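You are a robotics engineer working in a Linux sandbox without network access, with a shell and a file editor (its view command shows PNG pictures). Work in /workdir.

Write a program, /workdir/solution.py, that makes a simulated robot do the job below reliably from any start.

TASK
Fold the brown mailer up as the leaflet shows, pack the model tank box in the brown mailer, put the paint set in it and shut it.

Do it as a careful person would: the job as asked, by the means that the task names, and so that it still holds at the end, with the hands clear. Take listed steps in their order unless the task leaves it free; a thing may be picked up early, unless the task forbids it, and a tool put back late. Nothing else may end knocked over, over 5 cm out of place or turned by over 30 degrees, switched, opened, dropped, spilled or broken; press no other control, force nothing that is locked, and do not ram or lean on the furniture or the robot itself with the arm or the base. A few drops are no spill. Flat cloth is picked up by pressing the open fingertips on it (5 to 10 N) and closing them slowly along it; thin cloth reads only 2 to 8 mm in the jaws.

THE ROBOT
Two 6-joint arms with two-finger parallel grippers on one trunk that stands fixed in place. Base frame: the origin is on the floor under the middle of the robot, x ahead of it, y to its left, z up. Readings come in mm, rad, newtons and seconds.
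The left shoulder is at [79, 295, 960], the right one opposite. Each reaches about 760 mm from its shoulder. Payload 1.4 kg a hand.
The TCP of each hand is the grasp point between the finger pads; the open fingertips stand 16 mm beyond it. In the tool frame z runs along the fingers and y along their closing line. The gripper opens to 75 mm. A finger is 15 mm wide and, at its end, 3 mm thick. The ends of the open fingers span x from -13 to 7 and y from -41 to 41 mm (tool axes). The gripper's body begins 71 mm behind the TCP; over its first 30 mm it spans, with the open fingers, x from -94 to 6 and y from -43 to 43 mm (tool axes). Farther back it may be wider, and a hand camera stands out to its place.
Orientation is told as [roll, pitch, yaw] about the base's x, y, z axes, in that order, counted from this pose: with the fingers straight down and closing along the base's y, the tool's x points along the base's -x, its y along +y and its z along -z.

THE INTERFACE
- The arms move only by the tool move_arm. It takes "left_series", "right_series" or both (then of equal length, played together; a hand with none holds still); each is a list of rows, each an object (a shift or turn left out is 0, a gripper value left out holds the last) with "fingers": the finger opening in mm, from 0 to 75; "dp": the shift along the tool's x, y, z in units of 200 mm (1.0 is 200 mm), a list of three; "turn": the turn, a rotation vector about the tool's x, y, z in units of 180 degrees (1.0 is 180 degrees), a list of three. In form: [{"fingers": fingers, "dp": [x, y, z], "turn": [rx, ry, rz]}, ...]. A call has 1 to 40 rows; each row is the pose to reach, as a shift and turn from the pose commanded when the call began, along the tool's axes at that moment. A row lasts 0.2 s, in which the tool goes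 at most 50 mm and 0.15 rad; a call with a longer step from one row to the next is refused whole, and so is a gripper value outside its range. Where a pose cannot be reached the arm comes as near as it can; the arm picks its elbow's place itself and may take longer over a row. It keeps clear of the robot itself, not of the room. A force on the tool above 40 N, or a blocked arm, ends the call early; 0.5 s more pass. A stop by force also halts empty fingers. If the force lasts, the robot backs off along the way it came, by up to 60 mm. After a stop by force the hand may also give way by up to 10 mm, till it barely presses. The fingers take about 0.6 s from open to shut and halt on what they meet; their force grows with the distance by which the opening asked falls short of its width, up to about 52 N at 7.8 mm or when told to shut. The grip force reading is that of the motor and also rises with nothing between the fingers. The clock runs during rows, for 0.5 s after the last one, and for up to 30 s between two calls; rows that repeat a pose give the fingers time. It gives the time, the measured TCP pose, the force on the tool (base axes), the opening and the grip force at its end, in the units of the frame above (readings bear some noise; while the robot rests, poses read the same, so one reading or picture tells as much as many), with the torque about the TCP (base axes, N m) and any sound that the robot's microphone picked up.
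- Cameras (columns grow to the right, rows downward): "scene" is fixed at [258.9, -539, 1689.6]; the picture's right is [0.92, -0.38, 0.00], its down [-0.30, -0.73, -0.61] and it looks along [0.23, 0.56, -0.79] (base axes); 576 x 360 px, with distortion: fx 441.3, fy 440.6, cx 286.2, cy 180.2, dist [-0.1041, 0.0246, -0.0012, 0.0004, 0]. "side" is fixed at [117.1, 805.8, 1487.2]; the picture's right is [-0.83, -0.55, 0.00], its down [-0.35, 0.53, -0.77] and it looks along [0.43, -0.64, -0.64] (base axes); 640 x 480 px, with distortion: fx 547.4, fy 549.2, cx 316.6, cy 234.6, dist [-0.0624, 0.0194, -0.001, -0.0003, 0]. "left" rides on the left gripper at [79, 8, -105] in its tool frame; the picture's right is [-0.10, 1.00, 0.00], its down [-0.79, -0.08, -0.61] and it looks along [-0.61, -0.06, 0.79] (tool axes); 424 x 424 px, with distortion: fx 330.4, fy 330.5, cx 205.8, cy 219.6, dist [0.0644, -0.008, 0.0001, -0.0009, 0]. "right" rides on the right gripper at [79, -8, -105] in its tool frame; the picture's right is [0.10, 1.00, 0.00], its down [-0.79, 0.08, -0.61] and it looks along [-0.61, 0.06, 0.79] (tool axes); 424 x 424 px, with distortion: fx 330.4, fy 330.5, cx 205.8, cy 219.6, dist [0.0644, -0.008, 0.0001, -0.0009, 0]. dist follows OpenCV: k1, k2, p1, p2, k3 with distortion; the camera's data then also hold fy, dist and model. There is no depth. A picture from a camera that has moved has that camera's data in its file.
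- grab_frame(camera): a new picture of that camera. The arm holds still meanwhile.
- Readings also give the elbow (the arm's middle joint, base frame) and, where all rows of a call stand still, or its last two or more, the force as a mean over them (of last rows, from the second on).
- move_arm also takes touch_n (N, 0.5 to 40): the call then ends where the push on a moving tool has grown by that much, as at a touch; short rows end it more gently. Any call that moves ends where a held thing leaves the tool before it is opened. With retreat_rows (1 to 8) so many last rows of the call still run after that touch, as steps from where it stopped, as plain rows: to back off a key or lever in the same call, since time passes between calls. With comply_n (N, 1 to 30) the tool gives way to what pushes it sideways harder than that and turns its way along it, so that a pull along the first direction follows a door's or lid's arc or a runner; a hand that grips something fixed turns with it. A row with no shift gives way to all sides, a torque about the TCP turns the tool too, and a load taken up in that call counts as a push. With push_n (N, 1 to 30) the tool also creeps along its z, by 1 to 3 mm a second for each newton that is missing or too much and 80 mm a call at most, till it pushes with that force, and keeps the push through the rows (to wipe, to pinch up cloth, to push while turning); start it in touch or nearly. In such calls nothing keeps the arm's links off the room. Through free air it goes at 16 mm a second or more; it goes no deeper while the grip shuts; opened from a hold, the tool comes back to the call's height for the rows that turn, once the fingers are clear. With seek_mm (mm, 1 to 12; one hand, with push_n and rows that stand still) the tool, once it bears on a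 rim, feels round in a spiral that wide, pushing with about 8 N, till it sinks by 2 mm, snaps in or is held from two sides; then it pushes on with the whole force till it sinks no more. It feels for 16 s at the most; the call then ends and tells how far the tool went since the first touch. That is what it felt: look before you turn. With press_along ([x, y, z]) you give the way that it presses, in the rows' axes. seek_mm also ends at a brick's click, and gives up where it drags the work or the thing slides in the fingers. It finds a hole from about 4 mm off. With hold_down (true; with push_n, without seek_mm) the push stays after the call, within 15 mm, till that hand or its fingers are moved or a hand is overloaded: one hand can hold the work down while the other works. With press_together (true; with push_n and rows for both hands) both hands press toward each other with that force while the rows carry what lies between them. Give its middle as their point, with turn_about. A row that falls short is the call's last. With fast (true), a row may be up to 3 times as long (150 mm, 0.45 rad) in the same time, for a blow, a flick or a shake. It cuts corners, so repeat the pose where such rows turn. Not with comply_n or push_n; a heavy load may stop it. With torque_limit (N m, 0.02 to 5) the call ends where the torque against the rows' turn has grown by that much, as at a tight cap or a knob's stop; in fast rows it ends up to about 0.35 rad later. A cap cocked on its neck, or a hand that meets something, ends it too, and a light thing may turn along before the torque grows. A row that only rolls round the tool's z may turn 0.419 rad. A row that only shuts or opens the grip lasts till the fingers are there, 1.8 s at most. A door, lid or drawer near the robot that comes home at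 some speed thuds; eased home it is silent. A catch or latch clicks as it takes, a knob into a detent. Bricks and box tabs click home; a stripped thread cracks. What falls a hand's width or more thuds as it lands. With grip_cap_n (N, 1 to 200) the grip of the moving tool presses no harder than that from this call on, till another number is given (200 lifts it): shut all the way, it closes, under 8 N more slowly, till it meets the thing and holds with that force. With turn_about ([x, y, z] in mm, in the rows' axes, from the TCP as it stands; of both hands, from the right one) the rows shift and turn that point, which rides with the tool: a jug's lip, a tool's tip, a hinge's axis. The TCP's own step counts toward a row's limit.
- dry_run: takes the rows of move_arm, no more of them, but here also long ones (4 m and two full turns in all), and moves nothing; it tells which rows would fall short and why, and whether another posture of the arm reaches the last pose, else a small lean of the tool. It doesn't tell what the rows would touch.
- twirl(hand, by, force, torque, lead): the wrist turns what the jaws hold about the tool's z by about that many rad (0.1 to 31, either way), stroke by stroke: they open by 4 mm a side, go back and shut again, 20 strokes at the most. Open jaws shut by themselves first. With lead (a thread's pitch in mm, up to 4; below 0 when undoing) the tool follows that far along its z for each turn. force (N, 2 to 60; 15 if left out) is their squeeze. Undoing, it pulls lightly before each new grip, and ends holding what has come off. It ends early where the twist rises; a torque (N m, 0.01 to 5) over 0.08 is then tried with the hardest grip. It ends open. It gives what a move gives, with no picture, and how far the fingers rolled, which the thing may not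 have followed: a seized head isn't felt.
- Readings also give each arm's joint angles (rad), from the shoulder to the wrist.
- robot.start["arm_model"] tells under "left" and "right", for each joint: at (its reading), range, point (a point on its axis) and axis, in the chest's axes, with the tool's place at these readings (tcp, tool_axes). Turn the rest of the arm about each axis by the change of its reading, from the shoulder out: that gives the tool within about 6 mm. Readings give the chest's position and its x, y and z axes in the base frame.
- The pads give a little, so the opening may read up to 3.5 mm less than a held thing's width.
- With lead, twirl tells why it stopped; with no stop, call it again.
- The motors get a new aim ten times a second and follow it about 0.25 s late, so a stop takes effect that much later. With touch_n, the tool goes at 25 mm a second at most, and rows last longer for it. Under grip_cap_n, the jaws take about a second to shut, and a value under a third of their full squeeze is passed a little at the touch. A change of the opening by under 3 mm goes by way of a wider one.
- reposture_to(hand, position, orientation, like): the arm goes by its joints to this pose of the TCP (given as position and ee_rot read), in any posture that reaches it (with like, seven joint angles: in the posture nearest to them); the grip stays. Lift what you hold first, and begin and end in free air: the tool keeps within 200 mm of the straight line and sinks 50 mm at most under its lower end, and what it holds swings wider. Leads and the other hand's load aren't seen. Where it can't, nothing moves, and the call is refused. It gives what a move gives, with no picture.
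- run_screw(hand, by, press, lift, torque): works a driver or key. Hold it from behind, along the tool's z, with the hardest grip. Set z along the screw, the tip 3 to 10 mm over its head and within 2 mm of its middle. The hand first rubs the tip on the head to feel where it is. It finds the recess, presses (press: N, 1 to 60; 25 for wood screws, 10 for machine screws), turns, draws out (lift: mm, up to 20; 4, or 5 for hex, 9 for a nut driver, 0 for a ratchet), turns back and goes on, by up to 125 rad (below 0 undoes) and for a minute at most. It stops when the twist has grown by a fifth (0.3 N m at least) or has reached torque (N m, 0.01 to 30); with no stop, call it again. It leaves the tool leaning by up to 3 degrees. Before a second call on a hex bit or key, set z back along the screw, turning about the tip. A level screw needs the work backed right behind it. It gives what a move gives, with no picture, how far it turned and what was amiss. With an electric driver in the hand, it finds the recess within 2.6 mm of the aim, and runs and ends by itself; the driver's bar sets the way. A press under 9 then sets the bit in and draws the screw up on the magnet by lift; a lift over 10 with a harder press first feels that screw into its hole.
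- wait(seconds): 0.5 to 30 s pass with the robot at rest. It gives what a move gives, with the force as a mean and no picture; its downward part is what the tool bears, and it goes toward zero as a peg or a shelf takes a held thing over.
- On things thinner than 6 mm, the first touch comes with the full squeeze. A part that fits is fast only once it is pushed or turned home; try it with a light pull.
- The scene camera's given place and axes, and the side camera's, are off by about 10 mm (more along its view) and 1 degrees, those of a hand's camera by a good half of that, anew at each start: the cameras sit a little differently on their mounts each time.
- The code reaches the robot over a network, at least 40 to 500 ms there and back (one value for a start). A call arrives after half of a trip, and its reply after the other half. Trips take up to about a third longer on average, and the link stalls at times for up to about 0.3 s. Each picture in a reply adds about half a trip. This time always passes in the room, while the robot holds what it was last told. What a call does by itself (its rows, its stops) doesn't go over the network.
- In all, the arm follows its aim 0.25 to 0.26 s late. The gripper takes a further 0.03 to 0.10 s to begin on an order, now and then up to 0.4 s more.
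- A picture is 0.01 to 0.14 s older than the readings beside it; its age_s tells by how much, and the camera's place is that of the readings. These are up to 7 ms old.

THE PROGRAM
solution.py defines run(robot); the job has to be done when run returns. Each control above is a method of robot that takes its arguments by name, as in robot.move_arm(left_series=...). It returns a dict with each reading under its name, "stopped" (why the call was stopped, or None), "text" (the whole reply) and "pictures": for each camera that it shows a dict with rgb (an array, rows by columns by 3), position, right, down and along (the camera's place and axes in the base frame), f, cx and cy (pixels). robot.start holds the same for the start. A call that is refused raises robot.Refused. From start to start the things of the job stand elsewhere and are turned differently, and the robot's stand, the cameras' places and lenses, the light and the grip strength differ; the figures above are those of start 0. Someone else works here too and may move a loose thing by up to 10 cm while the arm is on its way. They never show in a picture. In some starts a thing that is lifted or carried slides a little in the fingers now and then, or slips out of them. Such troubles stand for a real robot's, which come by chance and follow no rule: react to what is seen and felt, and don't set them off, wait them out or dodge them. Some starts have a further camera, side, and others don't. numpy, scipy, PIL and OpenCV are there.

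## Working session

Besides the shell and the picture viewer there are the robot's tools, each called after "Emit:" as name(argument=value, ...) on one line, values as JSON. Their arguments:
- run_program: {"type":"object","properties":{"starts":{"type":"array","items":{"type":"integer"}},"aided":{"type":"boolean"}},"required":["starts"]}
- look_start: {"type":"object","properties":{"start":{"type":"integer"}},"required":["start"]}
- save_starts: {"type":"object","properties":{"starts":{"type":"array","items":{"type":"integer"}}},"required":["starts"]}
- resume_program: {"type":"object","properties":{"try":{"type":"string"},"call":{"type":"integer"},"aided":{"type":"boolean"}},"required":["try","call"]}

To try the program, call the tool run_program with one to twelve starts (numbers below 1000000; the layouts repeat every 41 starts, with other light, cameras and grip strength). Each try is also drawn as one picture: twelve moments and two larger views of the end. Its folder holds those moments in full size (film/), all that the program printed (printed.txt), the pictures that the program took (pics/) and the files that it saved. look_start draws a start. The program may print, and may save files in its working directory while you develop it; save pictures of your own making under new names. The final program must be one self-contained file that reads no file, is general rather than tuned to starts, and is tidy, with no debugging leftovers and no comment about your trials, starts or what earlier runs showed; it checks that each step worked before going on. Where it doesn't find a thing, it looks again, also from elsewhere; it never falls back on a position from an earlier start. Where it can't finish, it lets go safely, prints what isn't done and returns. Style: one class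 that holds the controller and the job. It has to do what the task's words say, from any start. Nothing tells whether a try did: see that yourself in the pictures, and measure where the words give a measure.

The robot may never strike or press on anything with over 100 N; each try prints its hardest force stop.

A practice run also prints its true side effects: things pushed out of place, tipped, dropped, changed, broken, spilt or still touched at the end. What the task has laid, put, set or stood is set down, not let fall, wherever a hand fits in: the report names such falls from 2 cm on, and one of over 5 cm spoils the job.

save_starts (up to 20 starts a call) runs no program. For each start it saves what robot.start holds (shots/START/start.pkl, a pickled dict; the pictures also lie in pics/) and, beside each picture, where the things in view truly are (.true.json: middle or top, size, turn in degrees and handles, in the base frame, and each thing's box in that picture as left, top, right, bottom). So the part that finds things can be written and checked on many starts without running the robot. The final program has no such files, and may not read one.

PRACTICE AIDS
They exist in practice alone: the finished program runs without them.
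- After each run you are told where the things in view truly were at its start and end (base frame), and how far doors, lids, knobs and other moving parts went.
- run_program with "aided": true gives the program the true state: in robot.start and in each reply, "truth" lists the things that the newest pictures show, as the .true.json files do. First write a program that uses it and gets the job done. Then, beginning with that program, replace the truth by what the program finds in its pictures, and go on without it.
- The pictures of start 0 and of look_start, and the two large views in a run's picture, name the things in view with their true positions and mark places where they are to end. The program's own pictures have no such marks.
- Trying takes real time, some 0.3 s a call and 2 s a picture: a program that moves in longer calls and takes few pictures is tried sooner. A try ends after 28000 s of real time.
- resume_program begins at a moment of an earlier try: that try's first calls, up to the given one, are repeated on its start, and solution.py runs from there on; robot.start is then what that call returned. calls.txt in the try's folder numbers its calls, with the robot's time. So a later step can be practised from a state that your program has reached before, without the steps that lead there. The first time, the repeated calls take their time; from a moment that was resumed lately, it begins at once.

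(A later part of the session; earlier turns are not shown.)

Emit:
run_program(starts=[322,324,287,288,289,290,291,292,293,294,295,296])

```text
start 322: the program ran to its end; ended at 860 s after 487 calls; force stops 0; side effects: none; picture: runs/087_start322/film.png
truly, at the start (base frame, mm): brown mailer middle [354.0, -37.0, 751.0], turned -105.0 degrees; model tank box middle [408.0, 240.0, 760.0], turned -61.0 degrees; brown mailer inside top [358.0, -38.0, 753.0], turned -105.0 degrees; paint set middle [419.0, -288.0, 758.0], turned 33.0 degrees; brown mailer left front ear middle [303.0, 87.0, 751.0], turned to -0.0 degrees (shut 90.0, open 0.0); brown mailer right inner wall middle [307.0, -217.0, 751.0], turned to -0.0 degrees (shut 90.0, open 0.0); brown mailer right wall top middle [315.0, -185.0, 751.0], turned to -0.0 degrees (shut 90.0, open 0.0); brown mailer left outer wall middle [384.0, 78.0, 751.0], turned to -0.0 degrees (shut 90.0, open 0.0); brown mailer left wall top middle [392.0, 111.0, 751.0], turned to -0.0 degrees (shut 90.0, open 0.0); brown mailer right back ear middle [405.0, -162.0, 751.0], turned to 0.0 degrees (shut 90.0, open 0.0); brown mailer right outer wall middle [324.0, -152.0, 751.0], turned to -0.0 degrees (shut 90.0, open 0.0); brown mailer left inner wall middle [401.0, 142.0, 751.0], turned to -0.0 degrees (shut 90.0, open 0.0); brown mailer front wall middle [275.0, -17.0, 751.0], turned to 0.0 degrees (shut 90.0, open 0.0); brown mailer right lid wing middle [486.0, -174.0, 751.0], turned to 0.0 degrees (shut 90.0, open 0.0); brown mailer left back ear middle [459.0, 46.0, 751.0], turned to 0.0 degrees (shut 90.0, open 0.0); brown mailer right front ear middle [249.0, -121.0, 751.0], turned to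 -0.0 degrees (shut 90.0, open 0.0)
truly, at the end (base frame, mm): brown mailer middle [382.0, -30.0, 751.0], turned -99.0 degrees; model tank box middle [384.0, -26.0, 763.0], turned -99.0 degrees; paint set middle [387.0, -29.0, 782.0], turned 82.0 degrees; brown mailer right wall top middle [369.0, -114.0, 813.0], turned to 82.6 degrees (shut 90.0, open 0.0); brown mailer right outer wall middle [369.0, -117.0, 782.0], turned to 89.6 degrees (shut 90.0, open 0.0); brown mailer right front ear middle [340.0, -109.0, 781.0], turned to 89.4 degrees (shut 90.0, open 0.0); brown mailer right inner wall middle [370.0, -110.0, 784.0], turned to 96.6 degrees (shut 90.0, open 0.0); brown mailer right lid wing middle [371.0, -105.0, 789.0], turned to 91.0 degrees (shut 90.0, open 0.0); brown mailer right back ear middle [397.0, -118.0, 780.0], turned to 89.5 degrees (shut 90.0, open 0.0); brown mailer left wall top middle [396.0, 55.0, 813.0], turned to 87.5 degrees (shut 90.0, open 0.0); brown mailer left front ear middle [366.0, 59.0, 781.0], turned to 89.4 degrees (shut 90.0, open 0.0); brown mailer left outer wall middle [396.0, 58.0, 782.0], turned to 89.5 degrees (shut 90.0, open 0.0); mailer leaflet middle [600.0, 306.0, 883.0], turned -89.0 degrees; brown mailer left inner wall middle [395.0, 51.0, 783.0], turned to 91.8 degrees (shut 90.0, open 0.0); brown mailer left lid wing middle [395.0, 46.0, 790.0], turned to 91.3 degrees (shut 90.0, open 0.0); brown mailer lid middle [383.0, -30.0, 812.0], turned to 89.6 degrees (shut 90.0, open 0.0)
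truly, parts that move: brown mailer left front ear turns from 90 (shut) to 0 (open) degrees: -0 at the start, -1.2 to 167.1 on the way, 89.4 at the end; brown mailer right inner wall turns from 90 (shut) to 0 (open) degrees: -0 at the start, -0 to 110.9 on the way, 96.6 at the end; brown mailer right wall top turns from 90 (shut) to 0 (open) degrees: -0 at the start, -0 to 83.9 on the way, 82.6 at the end; brown mailer left outer wall turns from 90 (shut) to 0 (open) degrees: -0 at the start, -0 to 90.4 on the way, 89.5 at the end; brown mailer left wall top turns from 90 (shut) to 0 (open) degrees: -0 at the start, -0.4 to 88.9 on the way, 87.5 at the end; brown mailer right back ear turns from 90 (shut) to 0 (open) degrees: 0 at the start, -31.8 to 172 on the way, 89.5 at the end; brown mailer right outer wall turns from 90 (shut) to 0 (open) degrees: -0 at the start, -0 to 90.4 on the way, 89.6 at the end; brown mailer left inner wall turns from 90 (shut) to 0 (open) degrees: -0 at the start, -0 to 112.4 on the way, 91.8 at the end
The mailer is folded, packed and shut.

start 324: the program ran to its end; ended at 877 s after 500 calls; force stops 0; side effects: none; picture: runs/087_start324/film.png
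truly, at the start (base frame, mm): brown mailer middle [462.0, -80.0, 751.0], turned -56.0 degrees; model tank box middle [450.0, 283.0, 760.0], turned -81.0 degrees; brown mailer inside top [465.0, -78.0, 753.0], turned -56.0 degrees; paint set middle [669.0, -209.0, 758.0], turned -153.0 degrees; brown mailer right front ear middle [455.0, -215.0, 751.0], turned to -0.0 degrees (shut 90.0, open 0.0); brown mailer front wall middle [394.0, -126.0, 751.0], turned to 0.0 degrees (shut 90.0, open 0.0); mailer leaflet middle [681.0, 365.0, 883.0], turned -91.0 degrees; brown mailer right inner wall middle [566.0, -234.0, 751.0], turned to -0.0 degrees (shut 90.0, open 0.0); brown mailer right wall top middle [547.0, -207.0, 751.0], turned to -0.0 degrees (shut 90.0, open 0.0)
truly, at the end (base frame, mm): brown mailer middle [376.0, -82.0, 751.0], turned -96.0 degrees; model tank box middle [378.0, -80.0, 763.0], turned -97.0 degrees; brown mailer inside top [380.0, -82.0, 753.0], turned -96.0 degrees; paint set middle [377.0, -83.0, 782.0], turned -97.0 degrees; brown mailer right wall top middle [367.0, -166.0, 813.0], turned to 84.6 degrees (shut 90.0, open 0.0); brown mailer right front ear middle [337.0, -163.0, 781.0], turned to 89.4 degrees (shut 90.0, open 0.0); brown mailer right outer wall middle [366.0, -170.0, 782.0], turned to 89.6 degrees (shut 90.0, open 0.0); brown mailer right inner wall middle [367.0, -163.0, 783.0], turned to 94.7 degrees (shut 90.0, open 0.0); brown mailer right lid wing middle [369.0, -158.0, 788.0], turned to 91.8 degrees (shut 90.0, open 0.0); brown mailer right back ear middle [395.0, -169.0, 780.0], turned to 89.5 degrees (shut 90.0, open 0.0); brown mailer lid middle [376.0, -82.0, 810.0], turned to 91.4 degrees (shut 90.0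, open 0.0); brown mailer front wall middle [324.0, -76.0, 782.0], turned to 89.0 degrees (shut 90.0, open 0.0); brown mailer tuck flap middle [327.0, -76.0, 781.0], turned to 88.1 degrees (shut 90.0, open 0.0); brown mailer back wall middle [426.0, -87.0, 782.0], turned to 91.2 degrees (shut 90.0, open 0.0); brown mailer left wall top middle [385.0, 3.0, 813.0], turned to 88.8 degrees (shut 90.0, open 0.0); brown mailer left lid wing middle [385.0, -6.0, 788.0], turned to 91.5 degrees (shut 90.0, open 0.0)
truly, parts that move: brown mailer right front ear turns from 90 (shut) to 0 (open) degrees: -0 at the start, -0 to 166.8 on the way, 89.4 at the end; brown mailer front wall turns from 90 (shut) to 0 (open) degrees: 0 at the start, 0 to 131 on the way, 89 at the end; brown mailer right inner wall turns from 90 (shut) to 0 (open) degrees: -0 at the start, -0.1 to 109.2 on the way, 94.7 at the end; brown mailer right wall top turns from 90 (shut) to 0 (open) degrees: -0 at the start, -0 to 92.7 on the way, 84.6 at the end; brown mailer left inner wall turns from 90 (shut) to 0 (open) degrees: -0 at the start, -0 to 110.4 on the way, 90.5 at the end; brown mailer right outer wall turns from 90 (shut) to 0 (open) degrees: -0 at the start, -0 to 90.4 on the way, 89.6 at the end; brown mailer left wall top turns from 90 (shut) to 0 (open) degrees: -0 at the start, -0.4 to 98.7 on the way, 88.8 at the end; brown mailer left front ear turns from 90 (shut) to 0 (open) degrees: -0 at the start, -0 to 167.3 on the way, 89.4 at the end
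The mailer is folded, packed and shut.

start 287: the program ran to its end; ended at 1083 s after 497 calls; force stops 0; side effects: none; picture: runs/087_start287/film.png
truly, at the start (base frame, mm): brown mailer middle [451.0, -37.0, 751.0], turned -124.0 degrees; model tank box middle [397.0, 373.0, 760.0], turned -110.0 degrees; brown mailer inside top [454.0, -39.0, 753.0], turned -124.0 degrees; paint set middle [744.0, -78.0, 758.0], turned 180.0 degrees; brown mailer right front ear middle [324.0, -80.0, 751.0], turned to -0.0 degrees (shut 90.0, open 0.0); brown mailer right wall top middle [365.0, -163.0, 751.0], turned to -0.0 degrees (shut 90.0, open 0.0); brown mailer right outer wall middle [384.0, -135.0, 751.0], turned to -0.0 degrees (shut 90.0, open 0.0); brown mailer right inner wall middle [347.0, -190.0, 751.0], turned to -0.0 degrees (shut 90.0, open 0.0); brown mailer left front ear middle [445.0, 98.0, 751.0], turned to -0.0 degrees (shut 90.0, open 0.0); brown mailer front wall middle [384.0, 9.0, 751.0], turned to 0.0 degrees (shut 90.0, open 0.0); brown mailer right back ear middle [457.0, -171.0, 751.0], turned to 0.0 degrees (shut 90.0, open 0.0); brown mailer back wall middle [519.0, -83.0, 751.0], turned to -0.0 degrees (shut 90.0, open 0.0); brown mailer left outer wall middle [518.0, 62.0, 751.0], turned to -0.0 degrees (shut 90.0, open 0.0); brown mailer left wall top middle [537.0, 90.0, 751.0], turned to -0.0 degrees (shut 90.0, open 0.0); brown mailer right lid wing middle [530.0, -210.0, 751.0], turned to 0.0 degrees (shut 90.0, open 0.0); brown mailer left inner wall middle [556.0, 117.0, 751.0], turned to -0.0 degrees (shut 90.0, open 0.0)
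truly, at the end (base frame, mm): brown mailer middle [386.0, -35.0, 751.0], turned -87.0 degrees; model tank box middle [387.0, -32.0, 763.0], turned 92.0 degrees; brown mailer inside top [390.0, -35.0, 753.0], turned -87.0 degrees; paint set middle [387.0, -39.0, 782.0], turned -88.0 degrees; brown mailer right wall top middle [391.0, -120.0, 813.0], turned to 85.7 degrees (shut 90.0, open 0.0); brown mailer right front ear middle [358.0, -121.0, 783.0], turned to 89.4 degrees (shut 90.0, open 0.0); brown mailer right outer wall middle [391.0, -123.0, 782.0], turned to 89.6 degrees (shut 90.0, open 0.0); brown mailer right inner wall middle [390.0, -116.0, 783.0], turned to 93.6 degrees (shut 90.0, open 0.0); brown mailer right lid wing middle [391.0, -110.0, 788.0], turned to 93.0 degrees (shut 90.0, open 0.0); brown mailer right back ear middle [419.0, -118.0, 780.0], turned to 89.5 degrees (shut 90.0, open 0.0); brown mailer left wall top middle [381.0, 50.0, 813.0], turned to 88.3 degrees (shut 90.0, open 0.0); brown mailer left front ear middle [349.0, 49.0, 783.0], turned to 89.4 degrees (shut 90.0, open 0.0); brown mailer left outer wall middle [381.0, 54.0, 782.0], turned to 89.5 degrees (shut 90.0, open 0.0); brown mailer left inner wall middle [382.0, 47.0, 783.0], turned to 91.1 degrees (shut 90.0, open 0.0); brown mailer left lid wing middle [383.0, 39.0, 788.0], turned to 98.9 degrees (shut 90.0, open 0.0); brown mailer left back ear middle [410.0, 52.0, 780.0], turned to 89.5 degrees (shut 90.0, open 0.0)
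truly, parts that move: brown mailer right front ear turns from 90 (shut) to 0 (open) degrees: -0 at the start, -0 to 167.7 on the way, 89.4 at the end; brown mailer right wall top turns from 90 (shut) to 0 (open) degrees: -0 at the start, -0 to 99 on the way, 85.7 at the end; brown mailer right outer wall turns from 90 (shut) to 0 (open) degrees: -0 at the start, -0 to 90.4 on the way, 89.6 at the end; brown mailer right inner wall turns from 90 (shut) to 0 (open) degrees: -0 at the start, -0 to 110 on the way, 93.6 at the end; brown mailer left front ear turns from 90 (shut) to 0 (open) degrees: -0 at the start, -1.3 to 166.3 on the way, 89.4 at the end; brown mailer front wall turns from 90 (shut) to 0 (open) degrees: 0 at the start, 0 to 130.7 on the way, 83.1 at the end; brown mailer right back ear turns from 90 (shut) to 0 (open) degrees: 0 at the start, -45.5 to 172 on the way, 89.5 at the end; brown mailer back wall turns from 90 (shut) to 0 (open) degrees: -0 at the start, -0.3 to 154.5 on the way, 91.2 at the end
The mailer is folded, packed and shut.

start 288: the program ran to its end; ended at 924 s after 501 calls; force stops 1, the hardest at 40 N; side effects: none; picture: runs/087_start288/film.png
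truly, at the start (base frame, mm): brown mailer middle [441.0, 35.0, 751.0], turned -84.0 degrees; model tank box middle [449.0, 315.0, 760.0], turned -140.0 degrees; brown mailer inside top [445.0, 35.0, 753.0], turned -84.0 degrees; paint set middle [556.0, -229.0, 758.0], turned -12.0 degrees; brown mailer left front ear middle [350.0, 134.0, 751.0], turned to -0.0 degrees (shut 90.0, open 0.0); brown mailer front wall middle [359.0, 27.0, 751.0], turned to 0.0 degrees (shut 90.0, open 0.0); brown mailer left outer wall middle [429.0, 153.0, 751.0], turned to -0.0 degrees (shut 90.0, open 0.0); brown mailer left wall top middle [426.0, 187.0, 751.0], turned to -0.0 degrees (shut 90.0, open 0.0); brown mailer left inner wall middle [423.0, 220.0, 751.0], turned to -0.0 degrees (shut 90.0, open 0.0); brown mailer left back ear middle [510.0, 149.0, 751.0], turned to 0.0 degrees (shut 90.0, open 0.0); brown mailer right front ear middle [371.0, -80.0, 751.0], turned to -0.0 degrees (shut 90.0, open 0.0); brown mailer back wall middle [522.0, 43.0, 751.0], turned to -0.0 degrees (shut 90.0, open 0.0); brown mailer right outer wall middle [452.0, -84.0, 751.0], turned to -0.0 degrees (shut 90.0, open 0.0); brown mailer right wall top middle [455.0, -117.0, 751.0], turned to -0.0 degrees (shut 90.0, open 0.0); brown mailer left lid wing middle [593.0, 149.0, 751.0], turned to 0.0 degrees (shut 90.0, open 0.0); brown mailer right back ear middle [531.0, -65.0, 751.0], turned to 0.0 degrees (shut 90.0, open 0.0)
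truly, at the end (base frame, mm): brown mailer middle [359.0, -17.0, 751.0], turned -94.0 degrees; model tank box middle [362.0, -13.0, 763.0], turned 87.0 degrees; brown mailer inside top [363.0, -17.0, 753.0], turned -94.0 degrees; paint set middle [364.0, -10.0, 782.0], turned 86.0 degrees; brown mailer right wall top middle [353.0, -102.0, 813.0], turned to 86.2 degrees (shut 90.0, open 0.0); brown mailer right front ear middle [323.0, -99.0, 781.0], turned to 89.4 degrees (shut 90.0, open 0.0); brown mailer right outer wall middle [353.0, -105.0, 782.0], turned to 89.6 degrees (shut 90.0, open 0.0); brown mailer right inner wall middle [353.0, -98.0, 783.0], turned to 93.2 degrees (shut 90.0, open 0.0); brown mailer right lid wing middle [354.0, -93.0, 790.0], turned to 92.1 degrees (shut 90.0, open 0.0); brown mailer right back ear middle [381.0, -103.0, 780.0], turned to 89.5 degrees (shut 90.0, open 0.0); brown mailer left wall top middle [365.0, 68.0, 813.0], turned to 88.5 degrees (shut 90.0, open 0.0); brown mailer left outer wall middle [365.0, 72.0, 782.0], turned to 89.5 degrees (shut 90.0, open 0.0); brown mailer left inner wall middle [364.0, 65.0, 783.0], turned to 90.8 degrees (shut 90.0, open 0.0); brown mailer left lid wing middle [365.0, 60.0, 790.0], turned to 91.4 degrees (shut 90.0, open 0.0); brown mailer left back ear middle [393.0, 66.0, 780.0], turned to 89.5 degrees (shut 90.0, open 0.0); brown mailer lid middle [359.0, -17.0, 812.0], turned to 89.5 degrees (shut 90.0, open 0.0)
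truly, parts that move: brown mailer left front ear turns from 90 (shut) to 0 (open) degrees: -0 at the start, -0 to 166 on the way, 89.4 at the end; brown mailer front wall turns from 90 (shut) to 0 (open) degrees: 0 at the start, 0 to 130.3 on the way, 88.9 at the end; brown mailer left outer wall turns from 90 (shut) to 0 (open) degrees: -0 at the start, -0 to 90.4 on the way, 89.5 at the end; brown mailer left wall top turns from 90 (shut) to 0 (open) degrees: -0 at the start, -0.4 to 98.9 on the way, 88.5 at the end; brown mailer left inner wall turns from 90 (shut) to 0 (open) degrees: -0 at the start, -0 to 111.8 on the way, 90.8 at the end; brown mailer left back ear turns from 90 (shut) to 0 (open) degrees: 0 at the start, -36.7 to 171.9 on the way, 89.5 at the end; brown mailer right front ear turns from 90 (shut) to 0 (open) degrees: -0 at the start, -0 to 167.4 on the way, 89.4 at the end; brown mailer back wall turns from 90 (shut) to 0 (open) degrees: -0 at the start, -0.3 to 152.1 on the way, 91.1 at the end
The mailer is folded, packed and shut.

start 289: the program ran to its end; ended at 854 s after 503 calls; force stops 1, the hardest at 40 N; side effects: none; picture: runs/087_start289/film.png
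truly, at the start (base frame, mm): brown mailer middle [356.0, -88.0, 751.0], turned -91.0 degrees; model tank box middle [424.0, 237.0, 760.0], turned -168.0 degrees; brown mailer inside top [360.0, -88.0, 753.0], turned -91.0 degrees; paint set middle [584.0, -287.0, 758.0], turned -34.0 degrees; brown mailer left inner wall middle [358.0, 98.0, 751.0], turned to -0.0 degrees (shut 90.0, open 0.0); brown mailer left wall top middle [357.0, 65.0, 751.0], turned to -0.0 degrees (shut 90.0, open 0.0); brown mailer left outer wall middle [357.0, 31.0, 751.0], turned to -0.0 degrees (shut 90.0, open 0.0); brown mailer left front ear middle [276.0, 20.0, 751.0], turned to -0.0 degrees (shut 90.0, open 0.0); brown mailer left back ear middle [437.0, 19.0, 751.0], turned to 0.0 degrees (shut 90.0, open 0.0); brown mailer front wall middle [274.0, -87.0, 751.0], turned to 0.0 degrees (shut 90.0, open 0.0); brown mailer back wall middle [438.0, -89.0, 751.0], turned to -0.0 degrees (shut 90.0, open 0.0); brown mailer left lid wing middle [519.0, 10.0, 751.0], turned to 0.0 degrees (shut 90.0, open 0.0); brown mailer right inner wall middle [354.0, -274.0, 751.0], turned to -0.0 degrees (shut 90.0, open 0.0); brown mailer lid middle [518.0, -90.0, 751.0], turned to -0.0 degrees (shut 90.0, open 0.0); brown mailer right wall top middle [354.0, -241.0, 751.0], turned to -0.0 degrees (shut 90.0, open 0.0); brown mailer right front ear middle [274.0, -195.0, 751.0], turned to -0.0 degrees (shut 90.0, open 0.0)
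truly, at the end (base frame, mm): brown mailer middle [367.0, -82.0, 751.0], turned -99.0 degrees; model tank box middle [367.0, -78.0, 763.0], turned 80.0 degrees; brown mailer inside top [371.0, -82.0, 753.0], turned -99.0 degrees; paint set middle [370.0, -83.0, 782.0], turned 81.0 degrees; brown mailer right wall top middle [354.0, -166.0, 813.0], turned to 85.7 degrees (shut 90.0, open 0.0); brown mailer right outer wall middle [353.0, -169.0, 782.0], turned to 89.6 degrees (shut 90.0, open 0.0); brown mailer right front ear middle [325.0, -161.0, 781.0], turned to 89.4 degrees (shut 90.0, open 0.0); brown mailer right inner wall middle [354.0, -162.0, 783.0], turned to 93.6 degrees (shut 90.0, open 0.0); brown mailer right lid wing middle [356.0, -158.0, 788.0], turned to 91.4 degrees (shut 90.0, open 0.0); brown mailer right back ear middle [382.0, -170.0, 780.0], turned to 89.5 degrees (shut 90.0, open 0.0); brown mailer lid middle [367.0, -82.0, 810.0], turned to 91.5 degrees (shut 90.0, open 0.0); brown mailer front wall middle [316.0, -74.0, 782.0], turned to 89.0 degrees (shut 90.0, open 0.0); brown mailer tuck flap middle [319.0, -74.0, 781.0], turned to 88.1 degrees (shut 90.0, open 0.0); brown mailer back wall middle [417.0, -90.0, 782.0], turned to 91.2 degrees (shut 90.0, open 0.0); brown mailer left wall top middle [381.0, 2.0, 813.0], turned to 87.5 degrees (shut 90.0, open 0.0); brown mailer left lid wing middle [381.0, -6.0, 788.0], turned to 91.0 degrees (shut 90.0, open 0.0)
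truly, parts that move: brown mailer left inner wall turns from 90 (shut) to 0 (open) degrees: -0 at the start, -0 to 112.1 on the way, 91.8 at the end; brown mailer left wall top turns from 90 (shut) to 0 (open) degrees: -0 at the start, -0.4 to 90.5 on the way, 87.5 at the end; brown mailer left outer wall turns from 90 (shut) to 0 (open) degrees: -0 at the start, -0 to 90.4 on the way, 89.5 at the end; brown mailer left front ear turns from 90 (shut) to 0 (open) degrees: -0 at the start, -1.3 to 166.1 on the way, 89.4 at the end; brown mailer left back ear turns from 90 (shut) to 0 (open) degrees: 0 at the start, -35.2 to 172 on the way, 89.5 at the end; brown mailer front wall turns from 90 (shut) to 0 (open) degrees: 0 at the start, 0 to 130.2 on the way, 89 at the end; brown mailer back wall turns from 90 (shut) to 0 (open) degrees: -0 at the start, -0.1 to 151.8 on the way, 91.2 at the end; brown mailer left lid wing turns from 90 (shut) to 0 (open) degrees: 0 at the start, 0 to 172 on the way, 91 at the end
The mailer is folded, packed and shut.

start 290: the program ran to its end; ended at 955 s after 526 calls; force stops 1, the hardest at 40 N; side effects: none; picture: runs/087_start290/film.png
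truly, at the start (base frame, mm): brown mailer middle [349.0, -78.0, 751.0], turned -59.0 degrees; model tank box middle [423.0, 310.0, 760.0], turned -158.0 degrees; brown mailer inside top [353.0, -76.0, 753.0], turned -59.0 degrees; paint set middle [614.0, -260.0, 758.0], turned -13.0 degrees; brown mailer left inner wall middle [255.0, 82.0, 751.0], turned to -0.0 degrees (shut 90.0, open 0.0); brown mailer left wall top middle [271.0, 53.0, 751.0], turned to -0.0 degrees (shut 90.0, open 0.0); brown mailer left outer wall middle [289.0, 24.0, 751.0], turned to -0.0 degrees (shut 90.0, open 0.0); brown mailer left back ear middle [364.0, 55.0, 751.0], turned to 0.0 degrees (shut 90.0, open 0.0); brown mailer left front ear middle [225.0, -27.0, 751.0], turned to -0.0 degrees (shut 90.0, open 0.0); brown mailer left lid wing middle [438.0, 90.0, 751.0], turned to 0.0 degrees (shut 90.0, open 0.0); brown mailer back wall middle [420.0, -36.0, 751.0], turned to -0.0 degrees (shut 90.0, open 0.0); brown mailer front wall middle [279.0, -120.0, 751.0], turned to 0.0 degrees (shut 90.0, open 0.0); brown mailer lid middle [489.0, 5.0, 751.0], turned to -0.0 degrees (shut 90.0, open 0.0); brown mailer right front ear middle [335.0, -212.0, 751.0], turned to -0.0 degrees (shut 90.0, open 0.0); brown mailer right back ear middle [473.0, -130.0, 751.0], turned to 0.0 degrees (shut 90.0, open 0.0); brown mailer tuck flap middle [555.0, 44.0, 751.0], turned to -0.0 degrees (shut 90.0, open 0.0)
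truly, at the end (base frame, mm): brown mailer middle [389.0, -73.0, 751.0], turned -98.0 degrees; model tank box middle [391.0, -70.0, 763.0], turned 80.0 degrees; brown mailer inside top [393.0, -73.0, 753.0], turned -98.0 degrees; paint set middle [391.0, -74.0, 782.0], turned 81.0 degrees; brown mailer right wall top middle [377.0, -157.0, 813.0], turned to 83.5 degrees (shut 90.0, open 0.0); brown mailer right front ear middle [346.0, -152.0, 782.0], turned to 89.4 degrees (shut 90.0, open 0.0); brown mailer right outer wall middle [376.0, -160.0, 782.0], turned to 89.6 degrees (shut 90.0, open 0.0); brown mailer right inner wall middle [377.0, -153.0, 784.0], turned to 95.8 degrees (shut 90.0, open 0.0); brown mailer right lid wing middle [380.0, -146.0, 788.0], turned to 99.3 degrees (shut 90.0, open 0.0); brown mailer right back ear middle [405.0, -161.0, 780.0], turned to 89.5 degrees (shut 90.0, open 0.0); brown mailer lid middle [390.0, -73.0, 810.0], turned to 91.5 degrees (shut 90.0, open 0.0); brown mailer front wall middle [336.0, -65.0, 782.0], turned to 84.8 degrees (shut 90.0, open 0.0); brown mailer tuck flap middle [341.0, -66.0, 781.0], turned to 88.0 degrees (shut 90.0, open 0.0); brown mailer back wall middle [440.0, -80.0, 782.0], turned to 91.2 degrees (shut 90.0, open 0.0); brown mailer left wall top middle [402.0, 11.0, 813.0], turned to 86.4 degrees (shut 90.0, open 0.0); brown mailer left front ear middle [370.0, 16.0, 782.0], turned to 89.4 degrees (shut 90.0, open 0.0)
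truly, parts that move: brown mailer left inner wall turns from 90 (shut) to 0 (open) degrees: -0 at the start, -0 to 111.4 on the way, 93 at the end; brown mailer left wall top turns from 90 (shut) to 0 (open) degrees: -0 at the start, -0.4 to 94.3 on the way, 86.4 at the end; brown mailer left outer wall turns from 90 (shut) to 0 (open) degrees: -0 at the start, -0 to 90.4 on the way, 89.5 at the end; brown mailer left back ear turns from 90 (shut) to 0 (open) degrees: 0 at the start, -32.7 to 172 on the way, 89.5 at the end; brown mailer left front ear turns from 90 (shut) to 0 (open) degrees: -0 at the start, -1.3 to 166.1 on the way, 89.4 at the end; brown mailer left lid wing turns from 90 (shut) to 0 (open) degrees: 0 at the start, 0 to 172 on the way, 91.5 at the end; brown mailer back wall turns from 90 (shut) to 0 (open) degrees: -0 at the start, -0.2 to 150.9 on the way, 91.2 at the end; brown mailer front wall turns from 90 (shut) to 0 (open) degrees: 0 at the start, 0 to 130.6 on the way, 84.8 at the end
Could not make room yet: the left hand found nothing to press on
The mailer is folded, packed and shut.

start 291: the program ran to its end; ended at 1233 s after 613 calls; force stops 2, the hardest at 44 N; side effects: kit box was dropped, not set down; model tank box was let fall 6 cm into its place; picture: runs/087_start291/film.png
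truly, at the start (base frame, mm): brown mailer middle [454.0, -48.0, 751.0], turned -87.0 degrees; model tank box middle [373.0, 231.0, 760.0], turned 65.0 degrees; brown mailer inside top [458.0, -48.0, 753.0], turned -87.0 degrees; paint set middle [659.0, -290.0, 758.0], turned 70.0 degrees; mailer leaflet middle [621.0, 332.0, 883.0], turned -93.0 degrees; brown mailer left inner wall middle [444.0, 137.0, 751.0], turned to -0.0 degrees (shut 90.0, open 0.0); brown mailer right inner wall middle [464.0, -234.0, 751.0], turned to -0.0 degrees (shut 90.0, open 0.0); brown mailer right front ear middle [380.0, -160.0, 751.0], turned to -0.0 degrees (shut 90.0, open 0.0); brown mailer right wall top middle [462.0, -201.0, 751.0], turned to -0.0 degrees (shut 90.0, open 0.0); brown mailer left wall top middle [446.0, 104.0, 751.0], turned to -0.0 degrees (shut 90.0, open 0.0)
truly, at the end (base frame, mm): brown mailer middle [371.0, -40.0, 751.0], turned -98.0 degrees; model tank box middle [376.0, -37.0, 763.0], turned -98.0 degrees; paint set middle [376.0, -46.0, 782.0], turned 82.0 degrees; brown mailer right wall top middle [358.0, -124.0, 813.0], turned to 76.7 degrees (shut 90.0, open 0.0); brown mailer right outer wall middle [358.0, -128.0, 782.0], turned to 89.7 degrees (shut 90.0, open 0.0); brown mailer right front ear middle [329.0, -120.0, 781.0], turned to 89.5 degrees (shut 90.0, open 0.0); brown mailer right inner wall middle [359.0, -121.0, 784.0], turned to 102.4 degrees (shut 90.0, open 0.0); brown mailer right lid wing middle [361.0, -116.0, 788.0], turned to 91.9 degrees (shut 90.0, open 0.0); brown mailer right back ear middle [386.0, -128.0, 780.0], turned to 89.5 degrees (shut 90.0, open 0.0); brown mailer left wall top middle [383.0, 44.0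, 812.0], turned to 94.7 degrees (shut 90.0, open 0.0); brown mailer lid middle [371.0, -40.0, 811.0], turned to 90.9 degrees (shut 90.0, open 0.0); brown mailer left outer wall middle [383.0, 47.0, 782.0], turned to 89.6 degrees (shut 90.0, open 0.0); brown mailer left inner wall middle [382.0, 40.0, 782.0], turned to 84.6 degrees (shut 90.0, open 0.0); brown mailer tuck flap middle [322.0, -33.0, 782.0], turned to 88.7 degrees (shut 90.0, open 0.0); brown mailer front wall middle [319.0, -33.0, 782.0], turned to 89.0 degrees (shut 90.0, open 0.0); brown mailer left lid wing middle [383.0, 35.0, 788.0], turned to 92.4 degrees (shut 90.0, open 0.0)
truly, parts that move: brown mailer left inner wall turns from 90 (shut) to 0 (open) degrees: -0 at the start, -0 to 109.2 on the way, 84.6 at the end; brown mailer right inner wall turns from 90 (shut) to 0 (open) degrees: -0 at the start, -8.2 to 135.8 on the way, 102.4 at the end; brown mailer right front ear turns from 90 (shut) to 0 (open) degrees: -0 at the start, -0.5 to 167.4 on the way, 89.5 at the end; brown mailer right wall top turns from 90 (shut) to 0 (open) degrees: -0 at the start, -7.3 to 119 on the way, 76.7 at the end; brown mailer left wall top turns from 90 (shut) to 0 (open) degrees: -0 at the start, -0.4 to 98.8 on the way, 94.7 at the end; brown mailer right outer wall turns from 90 (shut) to 0 (open) degrees: -0 at the start, -0 to 90.4 on the way, 89.7 at the end; brown mailer left front ear turns from 90 (shut) to 0 (open) degrees: -0 at the start, -1.4 to 166.6 on the way, 89.4 at the end; brown mailer front wall turns from 90 (shut) to 0 (open) degrees: 0 at the start, 0 to 130.7 on the way, 89 at the end
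Could not close the right side yet: a move was cut short: stopped in row 4 (right hand): the force on the tool passed its limit at 42 N (the readings are from after the stop); the commanded pose is now the measured one
Could not close the right side yet: the right hand found nothing to press on
The mailer is folded, packed and shut.

start 292: the program ran to its end; ended at 1174 s after 603 calls; force stops 0; side effects: none; picture: runs/087_start292/film.png
truly, at the start (base frame, mm): brown mailer middle [470.0, -118.0, 751.0], turned -70.0 degrees; model tank box middle [468.0, 260.0, 760.0], turned -98.0 degrees; brown mailer inside top [474.0, -116.0, 753.0], turned -70.0 degrees; paint set middle [662.0, -249.0, 758.0], turned 88.0 degrees; brown mailer right front ear middle [431.0, -246.0, 751.0], turned to -0.0 degrees (shut 90.0, open 0.0); brown mailer right inner wall middle [533.0, -292.0, 751.0], turned to -0.0 degrees (shut 90.0, open 0.0); brown mailer right wall top middle [522.0, -261.0, 751.0], turned to -0.0 degrees (shut 90.0, open 0.0); mailer leaflet middle [674.0, 294.0, 883.0], turned -86.0 degrees; brown mailer right outer wall middle [511.0, -230.0, 751.0], turned to -0.0 degrees (shut 90.0, open 0.0); brown mailer left inner wall middle [407.0, 57.0, 751.0], turned to -0.0 degrees (shut 90.0, open 0.0)
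truly, at the end (base frame, mm): brown mailer middle [280.0, -131.0, 751.0], turned -63.0 degrees; model tank box middle [280.0, -129.0, 763.0], turned 118.0 degrees; brown mailer inside top [284.0, -129.0, 753.0], turned -63.0 degrees; paint set middle [286.0, -130.0, 782.0], turned -63.0 degrees; brown mailer right lid wing middle [311.0, -200.0, 823.0], turned to 92.7 degrees (shut 90.0, open 0.0); brown mailer right wall top middle [319.0, -207.0, 813.0], turned to 84.1 degrees (shut 90.0, open 0.0); brown mailer tuck flap middle [228.0, -157.0, 868.0], turned to 39.3 degrees (shut 90.0, open 0.0); brown mailer right front ear middle [293.0, -220.0, 780.0], turned to 89.5 degrees (shut 90.0, open 0.0); brown mailer right outer wall middle [320.0, -210.0, 782.0], turned to 89.6 degrees (shut 90.0, open 0.0); brown mailer right inner wall middle [317.0, -204.0, 784.0], turned to 95.2 degrees (shut 90.0, open 0.0); brown mailer lid middle [288.0, -127.0, 841.0], turned to 53.6 degrees (shut 90.0, open 0.0); brown mailer front wall middle [235.0, -154.0, 782.0], turned to 91.3 degrees (shut 90.0, open 0.0); brown mailer back wall middle [325.0, -108.0, 782.0], turned to 91.3 degrees (shut 90.0, open 0.0); brown mailer left lid wing middle [243.0, -65.0, 823.0], turned to 92.9 degrees (shut 90.0, open 0.0); brown mailer left wall top middle [241.0, -55.0, 812.0], turned to 92.2 degrees (shut 90.0, open 0.0); brown mailer left inner wall middle [243.0, -58.0, 783.0], turned to 87.1 degrees (shut 90.0, open 0.0)
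truly, parts that move: brown mailer right front ear turns from 90 (shut) to 0 (open) degrees: -0 at the start, -0.4 to 166.8 on the way, 89.5 at the end; brown mailer right inner wall turns from 90 (shut) to 0 (open) degrees: -0 at the start, -0 to 111.1 on the way, 95.2 at the end; brown mailer right wall top turns from 90 (shut) to 0 (open) degrees: -0 at the start, -0 to 93 on the way, 84.1 at the end; brown mailer right outer wall turns from 90 (shut) to 0 (open) degrees: -0 at the start, -0 to 90.3 on the way, 89.6 at the end; brown mailer left inner wall turns from 90 (shut) to 0 (open) degrees: -0 at the start, -0 to 111.1 on the way, 87.1 at the end; brown mailer front wall turns from 90 (shut) to 0 (open) degrees: 0 at the start, 0 to 129.8 on the way, 91.3 at the end; brown mailer left front ear turns from 90 (shut) to 0 (open) degrees: -0 at the start, -1 to 165.8 on the way, 89.5 at the end; brown mailer left wall top turns from 90 (shut) to 0 (open) degrees: -0 at the start, -0.5 to 96.5 on the way, 92.2 at the end
Could not shut the lid yet: the mailer is not to be seen
Could not shut the lid yet: the mailer is not to be seen
Could not shut the lid yet: the mailer is not to be seen
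Could not shut the lid yet: the mailer is not to be seen
Not done: shut the lid.

start 293: the program ran to its end; ended at 890 s after 474 calls; force stops 0; side effects: kit box was dropped, not set down; model tank box was let fall 5 cm into its place; picture: runs/087_start293/film.png
truly, at the start (base frame, mm): brown mailer middle [359.0, -21.0, 751.0], turned -83.0 degrees; model tank box middle [369.0, 354.0, 760.0], turned -59.0 degrees; brown mailer inside top [363.0, -20.0, 753.0], turned -83.0 degrees; paint set middle [631.0, -86.0, 758.0], turned -169.0 degrees; brown mailer right front ear middle [292.0, -137.0, 751.0], turned to -0.0 degrees (shut 90.0, open 0.0); brown mailer right outer wall middle [373.0, -139.0, 751.0], turned to 0.0 degrees (shut 90.0, open 0.0); brown mailer right wall top middle [377.0, -173.0, 751.0], turned to -0.0 degrees (shut 90.0, open 0.0); brown mailer front wall middle [278.0, -30.0, 751.0], turned to 0.0 degrees (shut 90.0, open 0.0); brown mailer right inner wall middle [381.0, -206.0, 751.0], turned to -0.0 degrees (shut 90.0, open 0.0); brown mailer right back ear middle [452.0, -119.0, 751.0], turned to 0.0 degrees (shut 90.0, open 0.0); brown mailer back wall middle [441.0, -12.0, 751.0], turned to -0.0 degrees (shut 90.0, open 0.0); brown mailer left front ear middle [267.0, 77.0, 751.0], turned to -0.0 degrees (shut 90.0, open 0.0); brown mailer right lid wing middle [532.0, -101.0, 751.0], turned to 0.0 degrees (shut 90.0, open 0.0); brown mailer left outer wall middle [346.0, 97.0, 751.0], turned to 0.0 degrees (shut 90.0, open 0.0); brown mailer lid middle [521.0, -2.0, 751.0], turned to -0.0 degrees (shut 90.0, open 0.0); brown mailer left back ear middle [427.0, 95.0, 751.0], turned to 0.0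 degrees (shut 90.0, open 0.0)
truly, at the end (base frame, mm): brown mailer middle [377.0, -28.0, 751.0], turned -97.0 degrees; model tank box middle [378.0, -32.0, 763.0], turned -98.0 degrees; brown mailer inside top [381.0, -29.0, 753.0], turned -97.0 degrees; paint set middle [377.0, -35.0, 782.0], turned -98.0 degrees; brown mailer right wall top middle [366.0, -113.0, 813.0], turned to 85.5 degrees (shut 90.0, open 0.0); brown mailer right front ear middle [337.0, -109.0, 781.0], turned to 89.4 degrees (shut 90.0, open 0.0); brown mailer right outer wall middle [365.0, -116.0, 782.0], turned to 89.6 degrees (shut 90.0, open 0.0); brown mailer right inner wall middle [366.0, -109.0, 783.0], turned to 93.8 degrees (shut 90.0, open 0.0); brown mailer right lid wing middle [368.0, -104.0, 788.0], turned to 91.9 degrees (shut 90.0, open 0.0); brown mailer right back ear middle [394.0, -116.0, 780.0], turned to 89.5 degrees (shut 90.0, open 0.0); brown mailer left wall top middle [388.0, 56.0, 813.0], turned to 90.3 degrees (shut 90.0, open 0.0); brown mailer left front ear middle [359.0, 60.0, 781.0], turned to 89.4 degrees (shut 90.0, open 0.0); brown mailer left outer wall middle [388.0, 60.0, 782.0], turned to 89.5 degrees (shut 90.0, open 0.0); brown mailer left inner wall middle [387.0, 53.0, 783.0], turned to 89.0 degrees (shut 90.0, open 0.0); brown mailer left lid wing middle [388.0, 47.0, 788.0], turned to 91.9 degrees (shut 90.0, open 0.0); brown mailer left back ear middle [416.0, 53.0, 780.0], turned to 89.5 degrees (shut 90.0, open 0.0)
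truly, parts that move: brown mailer right front ear turns from 90 (shut) to 0 (open) degrees: -0 at the start, -0 to 166.9 on the way, 89.4 at the end; brown mailer right outer wall turns from 90 (shut) to 0 (open) degrees: 0 at the start, -0.1 to 90.4 on the way, 89.6 at the end; brown mailer right wall top turns from 90 (shut) to 0 (open) degrees: -0 at the start, -0 to 98.8 on the way, 85.5 at the end; brown mailer front wall turns from 90 (shut) to 0 (open) degrees: 0 at the start, 0 to 129.5 on the way, 89 at the end; brown mailer right inner wall turns from 90 (shut) to 0 (open) degrees: -0 at the start, -0 to 110.1 on the way, 93.8 at the end; brown mailer right back ear turns from 90 (shut) to 0 (open) degrees: 0 at the start, -39.5 to 170.6 on the way, 89.5 at the end; brown mailer back wall turns from 90 (shut) to 0 (open) degrees: -0 at the start, -0.1 to 153 on the way, 91.2 at the end; brown mailer left front ear turns from 90 (shut) to 0 (open) degrees: -0 at the start, -1 to 167.7 on the way, 89.4 at the end
The mailer is folded, packed and shut.

start 294: the program ran to its end; ended at 434 s after 209 calls; force stops 0; side effects: mailer on the floor; picture: runs/087_start294/film.png
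truly, at the start (base frame, mm): brown mailer middle [444.0, 130.0, 751.0], turned -117.0 degrees; model tank box middle [403.0, 473.0, 760.0], turned -8.0 degrees; brown mailer inside top [447.0, 128.0, 753.0], turned -117.0 degrees; paint set middle [569.0, -124.0, 758.0], turned -10.0 degrees; brown mailer left front ear middle [420.0, 262.0, 751.0], turned to -0.0 degrees (shut 90.0, open 0.0); brown mailer front wall middle [371.0, 166.0, 751.0], turned to 0.0 degrees (shut 90.0, open 0.0); brown mailer left outer wall middle [497.0, 236.0, 751.0], turned to -0.0 degrees (shut 90.0, open 0.0); brown mailer left wall top middle [513.0, 266.0, 751.0], turned to -0.0 degrees (shut 90.0, open 0.0); brown mailer left inner wall middle [527.0, 295.0, 751.0], turned to -0.0 degrees (shut 90.0, open 0.0); brown mailer right front ear middle [323.0, 70.0, 751.0], turned to -0.0 degrees (shut 90.0, open 0.0); brown mailer left back ear middle [564.0, 189.0, 751.0], turned to 0.0 degrees (shut 90.0, open 0.0); brown mailer back wall middle [517.0, 93.0, 751.0], turned to -0.0 degrees (shut 90.0, open 0.0); brown mailer right outer wall middle [390.0, 23.0, 751.0], turned to -0.0 degrees (shut 90.0, open 0.0); brown mailer right wall top middle [375.0, -7.0, 751.0], turned to -0.0 degrees (shut 90.0, open 0.0); brown mailer right back ear middle [467.0, -3.0, 751.0], turned to 0.0 degrees (shut 90.0, open 0.0); brown mailer left lid wing middle [634.0, 145.0, 751.0], turned to 0.0 degrees (shut 90.0, open 0.0)
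truly, at the end (base frame, mm): brown mailer middle [320.0, 397.0, 34.0], turned -70.0 degrees; model tank box middle [403.0, 473.0, 760.0], turned -8.0 degrees; paint set middle [639.0, -137.0, 758.0], turned -7.0 degrees
truly, parts that move: brown mailer left front ear turns from 90 (shut) to 0 (open) degrees: -0 at the start, -0 to 0.1 on the way, 0 at the end; brown mailer front wall turns from 90 (shut) to 0 (open) degrees: 0 at the start, 0 to 130.3 on the way, 66.7 at the end; brown mailer left outer wall turns from 90 (shut) to 0 (open) degrees: -0 at the start, -0 to 3.1 on the way, 0.7 at the end; brown mailer left wall top turns from 90 (shut) to 0 (open) degrees: -0 at the start, -0.4 to 7.7 on the way, 1 at the end; brown mailer left inner wall turns from 90 (shut) to 0 (open) degrees: -0 at the start, -0 to 7.7 on the way, 1.1 at the end; brown mailer right front ear turns from 90 (shut) to 0 (open) degrees: -0 at the start, -0 to 0.1 on the way, 0 at the end; brown mailer left back ear turns from 90 (shut) to 0 (open) degrees: 0 at the start, -0.5 to 2.5 on the way, 0.1 at the end; brown mailer back wall turns from 90 (shut) to 0 (open) degrees: -0 at the start, -0.3 to 78.9 on the way, 46.3 at the end
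Could not make room yet: the right hand found nothing to press on
Could not raise the back wall yet: the right hand slipped off the back wall
Could not raise the back wall yet: the mailer is not to be seen
Could not raise the back wall yet: the mailer is not to be seen
Could not raise the back wall yet: the mailer is not to be seen
Not done: raise the back wall; close the right side; close the left side; pack the model tank box; pack the paint set; fold the left wing; fold the right wing; shut the lid.

start 295: the program ran to its end; ended at 870 s after 494 calls; force stops 0; side effects: none; picture: runs/087_start295/film.png
truly, at the start (base frame, mm): brown mailer middle [349.0, 1.0, 751.0], turned -99.0 degrees; model tank box middle [409.0, 294.0, 760.0], turned -100.0 degrees; brown mailer inside top [353.0, 0.0, 753.0], turned -99.0 degrees; paint set middle [493.0, -244.0, 758.0], turned 148.0 degrees; brown mailer left front ear middle [286.0, 119.0, 751.0], turned to -0.0 degrees (shut 90.0, open 0.0); brown mailer left outer wall middle [367.0, 118.0, 751.0], turned to -0.0 degrees (shut 90.0, open 0.0); brown mailer left wall top middle [373.0, 152.0, 751.0], turned to -0.0 degrees (shut 90.0, open 0.0); brown mailer left inner wall middle [377.0, 184.0, 751.0], turned to -0.0 degrees (shut 90.0, open 0.0); brown mailer front wall middle [269.0, 13.0, 751.0], turned to 0.0 degrees (shut 90.0, open 0.0); brown mailer left back ear middle [445.0, 95.0, 751.0], turned to 0.0 degrees (shut 90.0, open 0.0); brown mailer back wall middle [431.0, -12.0, 751.0], turned to -0.0 degrees (shut 90.0, open 0.0); brown mailer left lid wing middle [525.0, 74.0, 751.0], turned to 0.0 degrees (shut 90.0, open 0.0); brown mailer right front ear middle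 [254.0, -94.0, 751.0], turned to -0.0 degrees (shut 90.0, open 0.0); brown mailer right outer wall middle [331.0, -117.0, 751.0], turned to -0.0 degrees (shut 90.0, open 0.0); brown mailer lid middle [510.0, -24.0, 751.0], turned to -0.0 degrees (shut 90.0, open 0.0); brown mailer right inner wall middle [321.0, -183.0, 751.0], turned to -0.0 degrees (shut 90.0, open 0.0)
truly, at the end (base frame, mm): brown mailer middle [372.0, -11.0, 751.0], turned -96.0 degrees; model tank box middle [373.0, -10.0, 763.0], turned 83.0 degrees; brown mailer inside top [376.0, -11.0, 753.0], turned -96.0 degrees; paint set middle [373.0, -11.0, 782.0], turned -97.0 degrees; brown mailer right wall top middle [363.0, -96.0, 813.0], turned to 83.7 degrees (shut 90.0, open 0.0); brown mailer right outer wall middle [362.0, -99.0, 782.0], turned to 89.6 degrees (shut 90.0, open 0.0); brown mailer right front ear middle [334.0, -93.0, 781.0], turned to 89.4 degrees (shut 90.0, open 0.0); brown mailer right inner wall middle [363.0, -92.0, 784.0], turned to 95.6 degrees (shut 90.0, open 0.0); brown mailer right lid wing middle [365.0, -87.0, 788.0], turned to 91.2 degrees (shut 90.0, open 0.0); brown mailer right back ear middle [391.0, -99.0, 780.0], turned to 89.5 degrees (shut 90.0, open 0.0); brown mailer left wall top middle [380.0, 74.0, 813.0], turned to 85.5 degrees (shut 90.0, open 0.0); brown mailer left outer wall middle [381.0, 77.0, 782.0], turned to 89.6 degrees (shut 90.0, open 0.0); brown mailer left inner wall middle [380.0, 70.0, 783.0], turned to 93.8 degrees (shut 90.0, open 0.0); brown mailer left lid wing middle [381.0, 65.0, 788.0], turned to 90.4 degrees (shut 90.0, open 0.0); brown mailer left back ear middle [409.0, 71.0, 780.0], turned to 89.5 degrees (shut 90.0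, open 0.0); mailer leaflet middle [587.0, 337.0, 883.0], turned -89.0 degrees
truly, parts that move: brown mailer left front ear turns from 90 (shut) to 0 (open) degrees: -0 at the start, -1.4 to 168 on the way, 89.4 at the end; brown mailer left outer wall turns from 90 (shut) to 0 (open) degrees: -0 at the start, -0 to 90.4 on the way, 89.6 at the end; brown mailer left wall top turns from 90 (shut) to 0 (open) degrees: -0 at the start, -0.5 to 90 on the way, 85.5 at the end; brown mailer left inner wall turns from 90 (shut) to 0 (open) degrees: -0 at the start, -0 to 112.6 on the way, 93.8 at the end; brown mailer front wall turns from 90 (shut) to 0 (open) degrees: 0 at the start, 0 to 130.8 on the way, 89 at the end; brown mailer left back ear turns from 90 (shut) to 0 (open) degrees: 0 at the start, -32.2 to 171.6 on the way, 89.5 at the end; brown mailer back wall turns from 90 (shut) to 0 (open) degrees: -0 at the start, -0.1 to 150.9 on the way, 91.2 at the end; brown mailer left lid wing turns from 90 (shut) to 0 (open) degrees: 0 at the start, 0 to 172 on the way, 90.4 at the end
The mailer is folded, packed and shut.

start 296: the program ran to its end; ended at 926 s after 501 calls; force stops 0; side effects: none; picture: runs/087_start296/film.png
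truly, at the start (base frame, mm): brown mailer middle [456.0, 76.0, 751.0], turned -101.0 degrees; model tank box middle [555.0, 393.0, 760.0], turned -166.0 degrees; brown mailer inside top [460.0, 75.0, 753.0], turned -101.0 degrees; paint set middle [767.0, -129.0, 758.0], turned 140.0 degrees; brown mailer left front ear middle [397.0, 196.0, 751.0], turned to -0.0 degrees (shut 90.0, open 0.0); brown mailer right inner wall middle [422.0, -107.0, 751.0], turned to -0.0 degrees (shut 90.0, open 0.0); brown mailer left inner wall middle [491.0, 258.0, 751.0], turned to -0.0 degrees (shut 90.0, open 0.0); brown mailer left wall top middle [485.0, 226.0, 751.0], turned to -0.0 degrees (shut 90.0, open 0.0); brown mailer right wall top middle [428.0, -75.0, 751.0], turned to -0.0 degrees (shut 90.0, open 0.0); brown mailer left outer wall middle [478.0, 193.0, 751.0], turned to -0.0 degrees (shut 90.0, open 0.0)
truly, at the end (base frame, mm): brown mailer middle [393.0, -6.0, 751.0], turned -97.0 degrees; model tank box middle [399.0, -1.0, 763.0], turned 83.0 degrees; paint set middle [397.0, -6.0, 782.0], turned -96.0 degrees; brown mailer right wall top middle [383.0, -90.0, 813.0], turned to 86.7 degrees (shut 90.0, open 0.0); brown mailer left wall top middle [403.0, 79.0, 813.0], turned to 85.8 degrees (shut 90.0, open 0.0); brown mailer right outer wall middle [382.0, -94.0, 782.0], turned to 89.5 degrees (shut 90.0, open 0.0); brown mailer right front ear middle [354.0, -87.0, 781.0], turned to 89.4 degrees (shut 90.0, open 0.0); brown mailer left front ear middle [374.0, 82.0, 781.0], turned to 89.4 degrees (shut 90.0, open 0.0); brown mailer right inner wall middle [383.0, -86.0, 783.0], turned to 92.6 degrees (shut 90.0, open 0.0); brown mailer right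 lid wing middle [385.0, -82.0, 788.0], turned to 91.6 degrees (shut 90.0, open 0.0); brown mailer left outer wall middle [404.0, 82.0, 782.0], turned to 89.6 degrees (shut 90.0, open 0.0); brown mailer left inner wall middle [403.0, 75.0, 783.0], turned to 93.5 degrees (shut 90.0, open 0.0); brown mailer left lid wing middle [404.0, 70.0, 788.0], turned to 92.5 degrees (shut 90.0, open 0.0); brown mailer left back ear middle [432.0, 75.0, 780.0], turned to 89.5 degrees (shut 90.0, open 0.0); brown mailer lid middle [393.0, -6.0, 810.0], turned to 91.4 degrees (shut 90.0, open 0.0); brown mailer front wall middle [341.0, 1.0, 782.0], turned to 89.0 degrees (shut 90.0, open 0.0)
truly, parts that move: brown mailer left front ear turns from 90 (shut) to 0 (open) degrees: -0 at the start, -1 to 166 on the way, 89.4 at the end; brown mailer right inner wall turns from 90 (shut) to 0 (open) degrees: -0 at the start, -0 to 110.7 on the way, 92.6 at the end; brown mailer left inner wall turns from 90 (shut) to 0 (open) degrees: -0 at the start, -0 to 111.5 on the way, 93.5 at the end; brown mailer left wall top turns from 90 (shut) to 0 (open) degrees: -0 at the start, -0.5 to 97.9 on the way, 85.8 at the end; brown mailer right wall top turns from 90 (shut) to 0 (open) degrees: -0 at the start, -0 to 95.8 on the way, 86.7 at the end; brown mailer left outer wall turns from 90 (shut) to 0 (open) degrees: -0 at the start, -0 to 90.3 on the way, 89.6 at the end; brown mailer front wall turns from 90 (shut) to 0 (open) degrees: 0 at the start, 0 to 130.5 on the way, 89 at the end; brown mailer left back ear turns from 90 (shut) to 0 (open) degrees: 0 at the start, -33.7 to 172 on the way, 89.5 at the end
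The mailer is folded, packed and shut.
```

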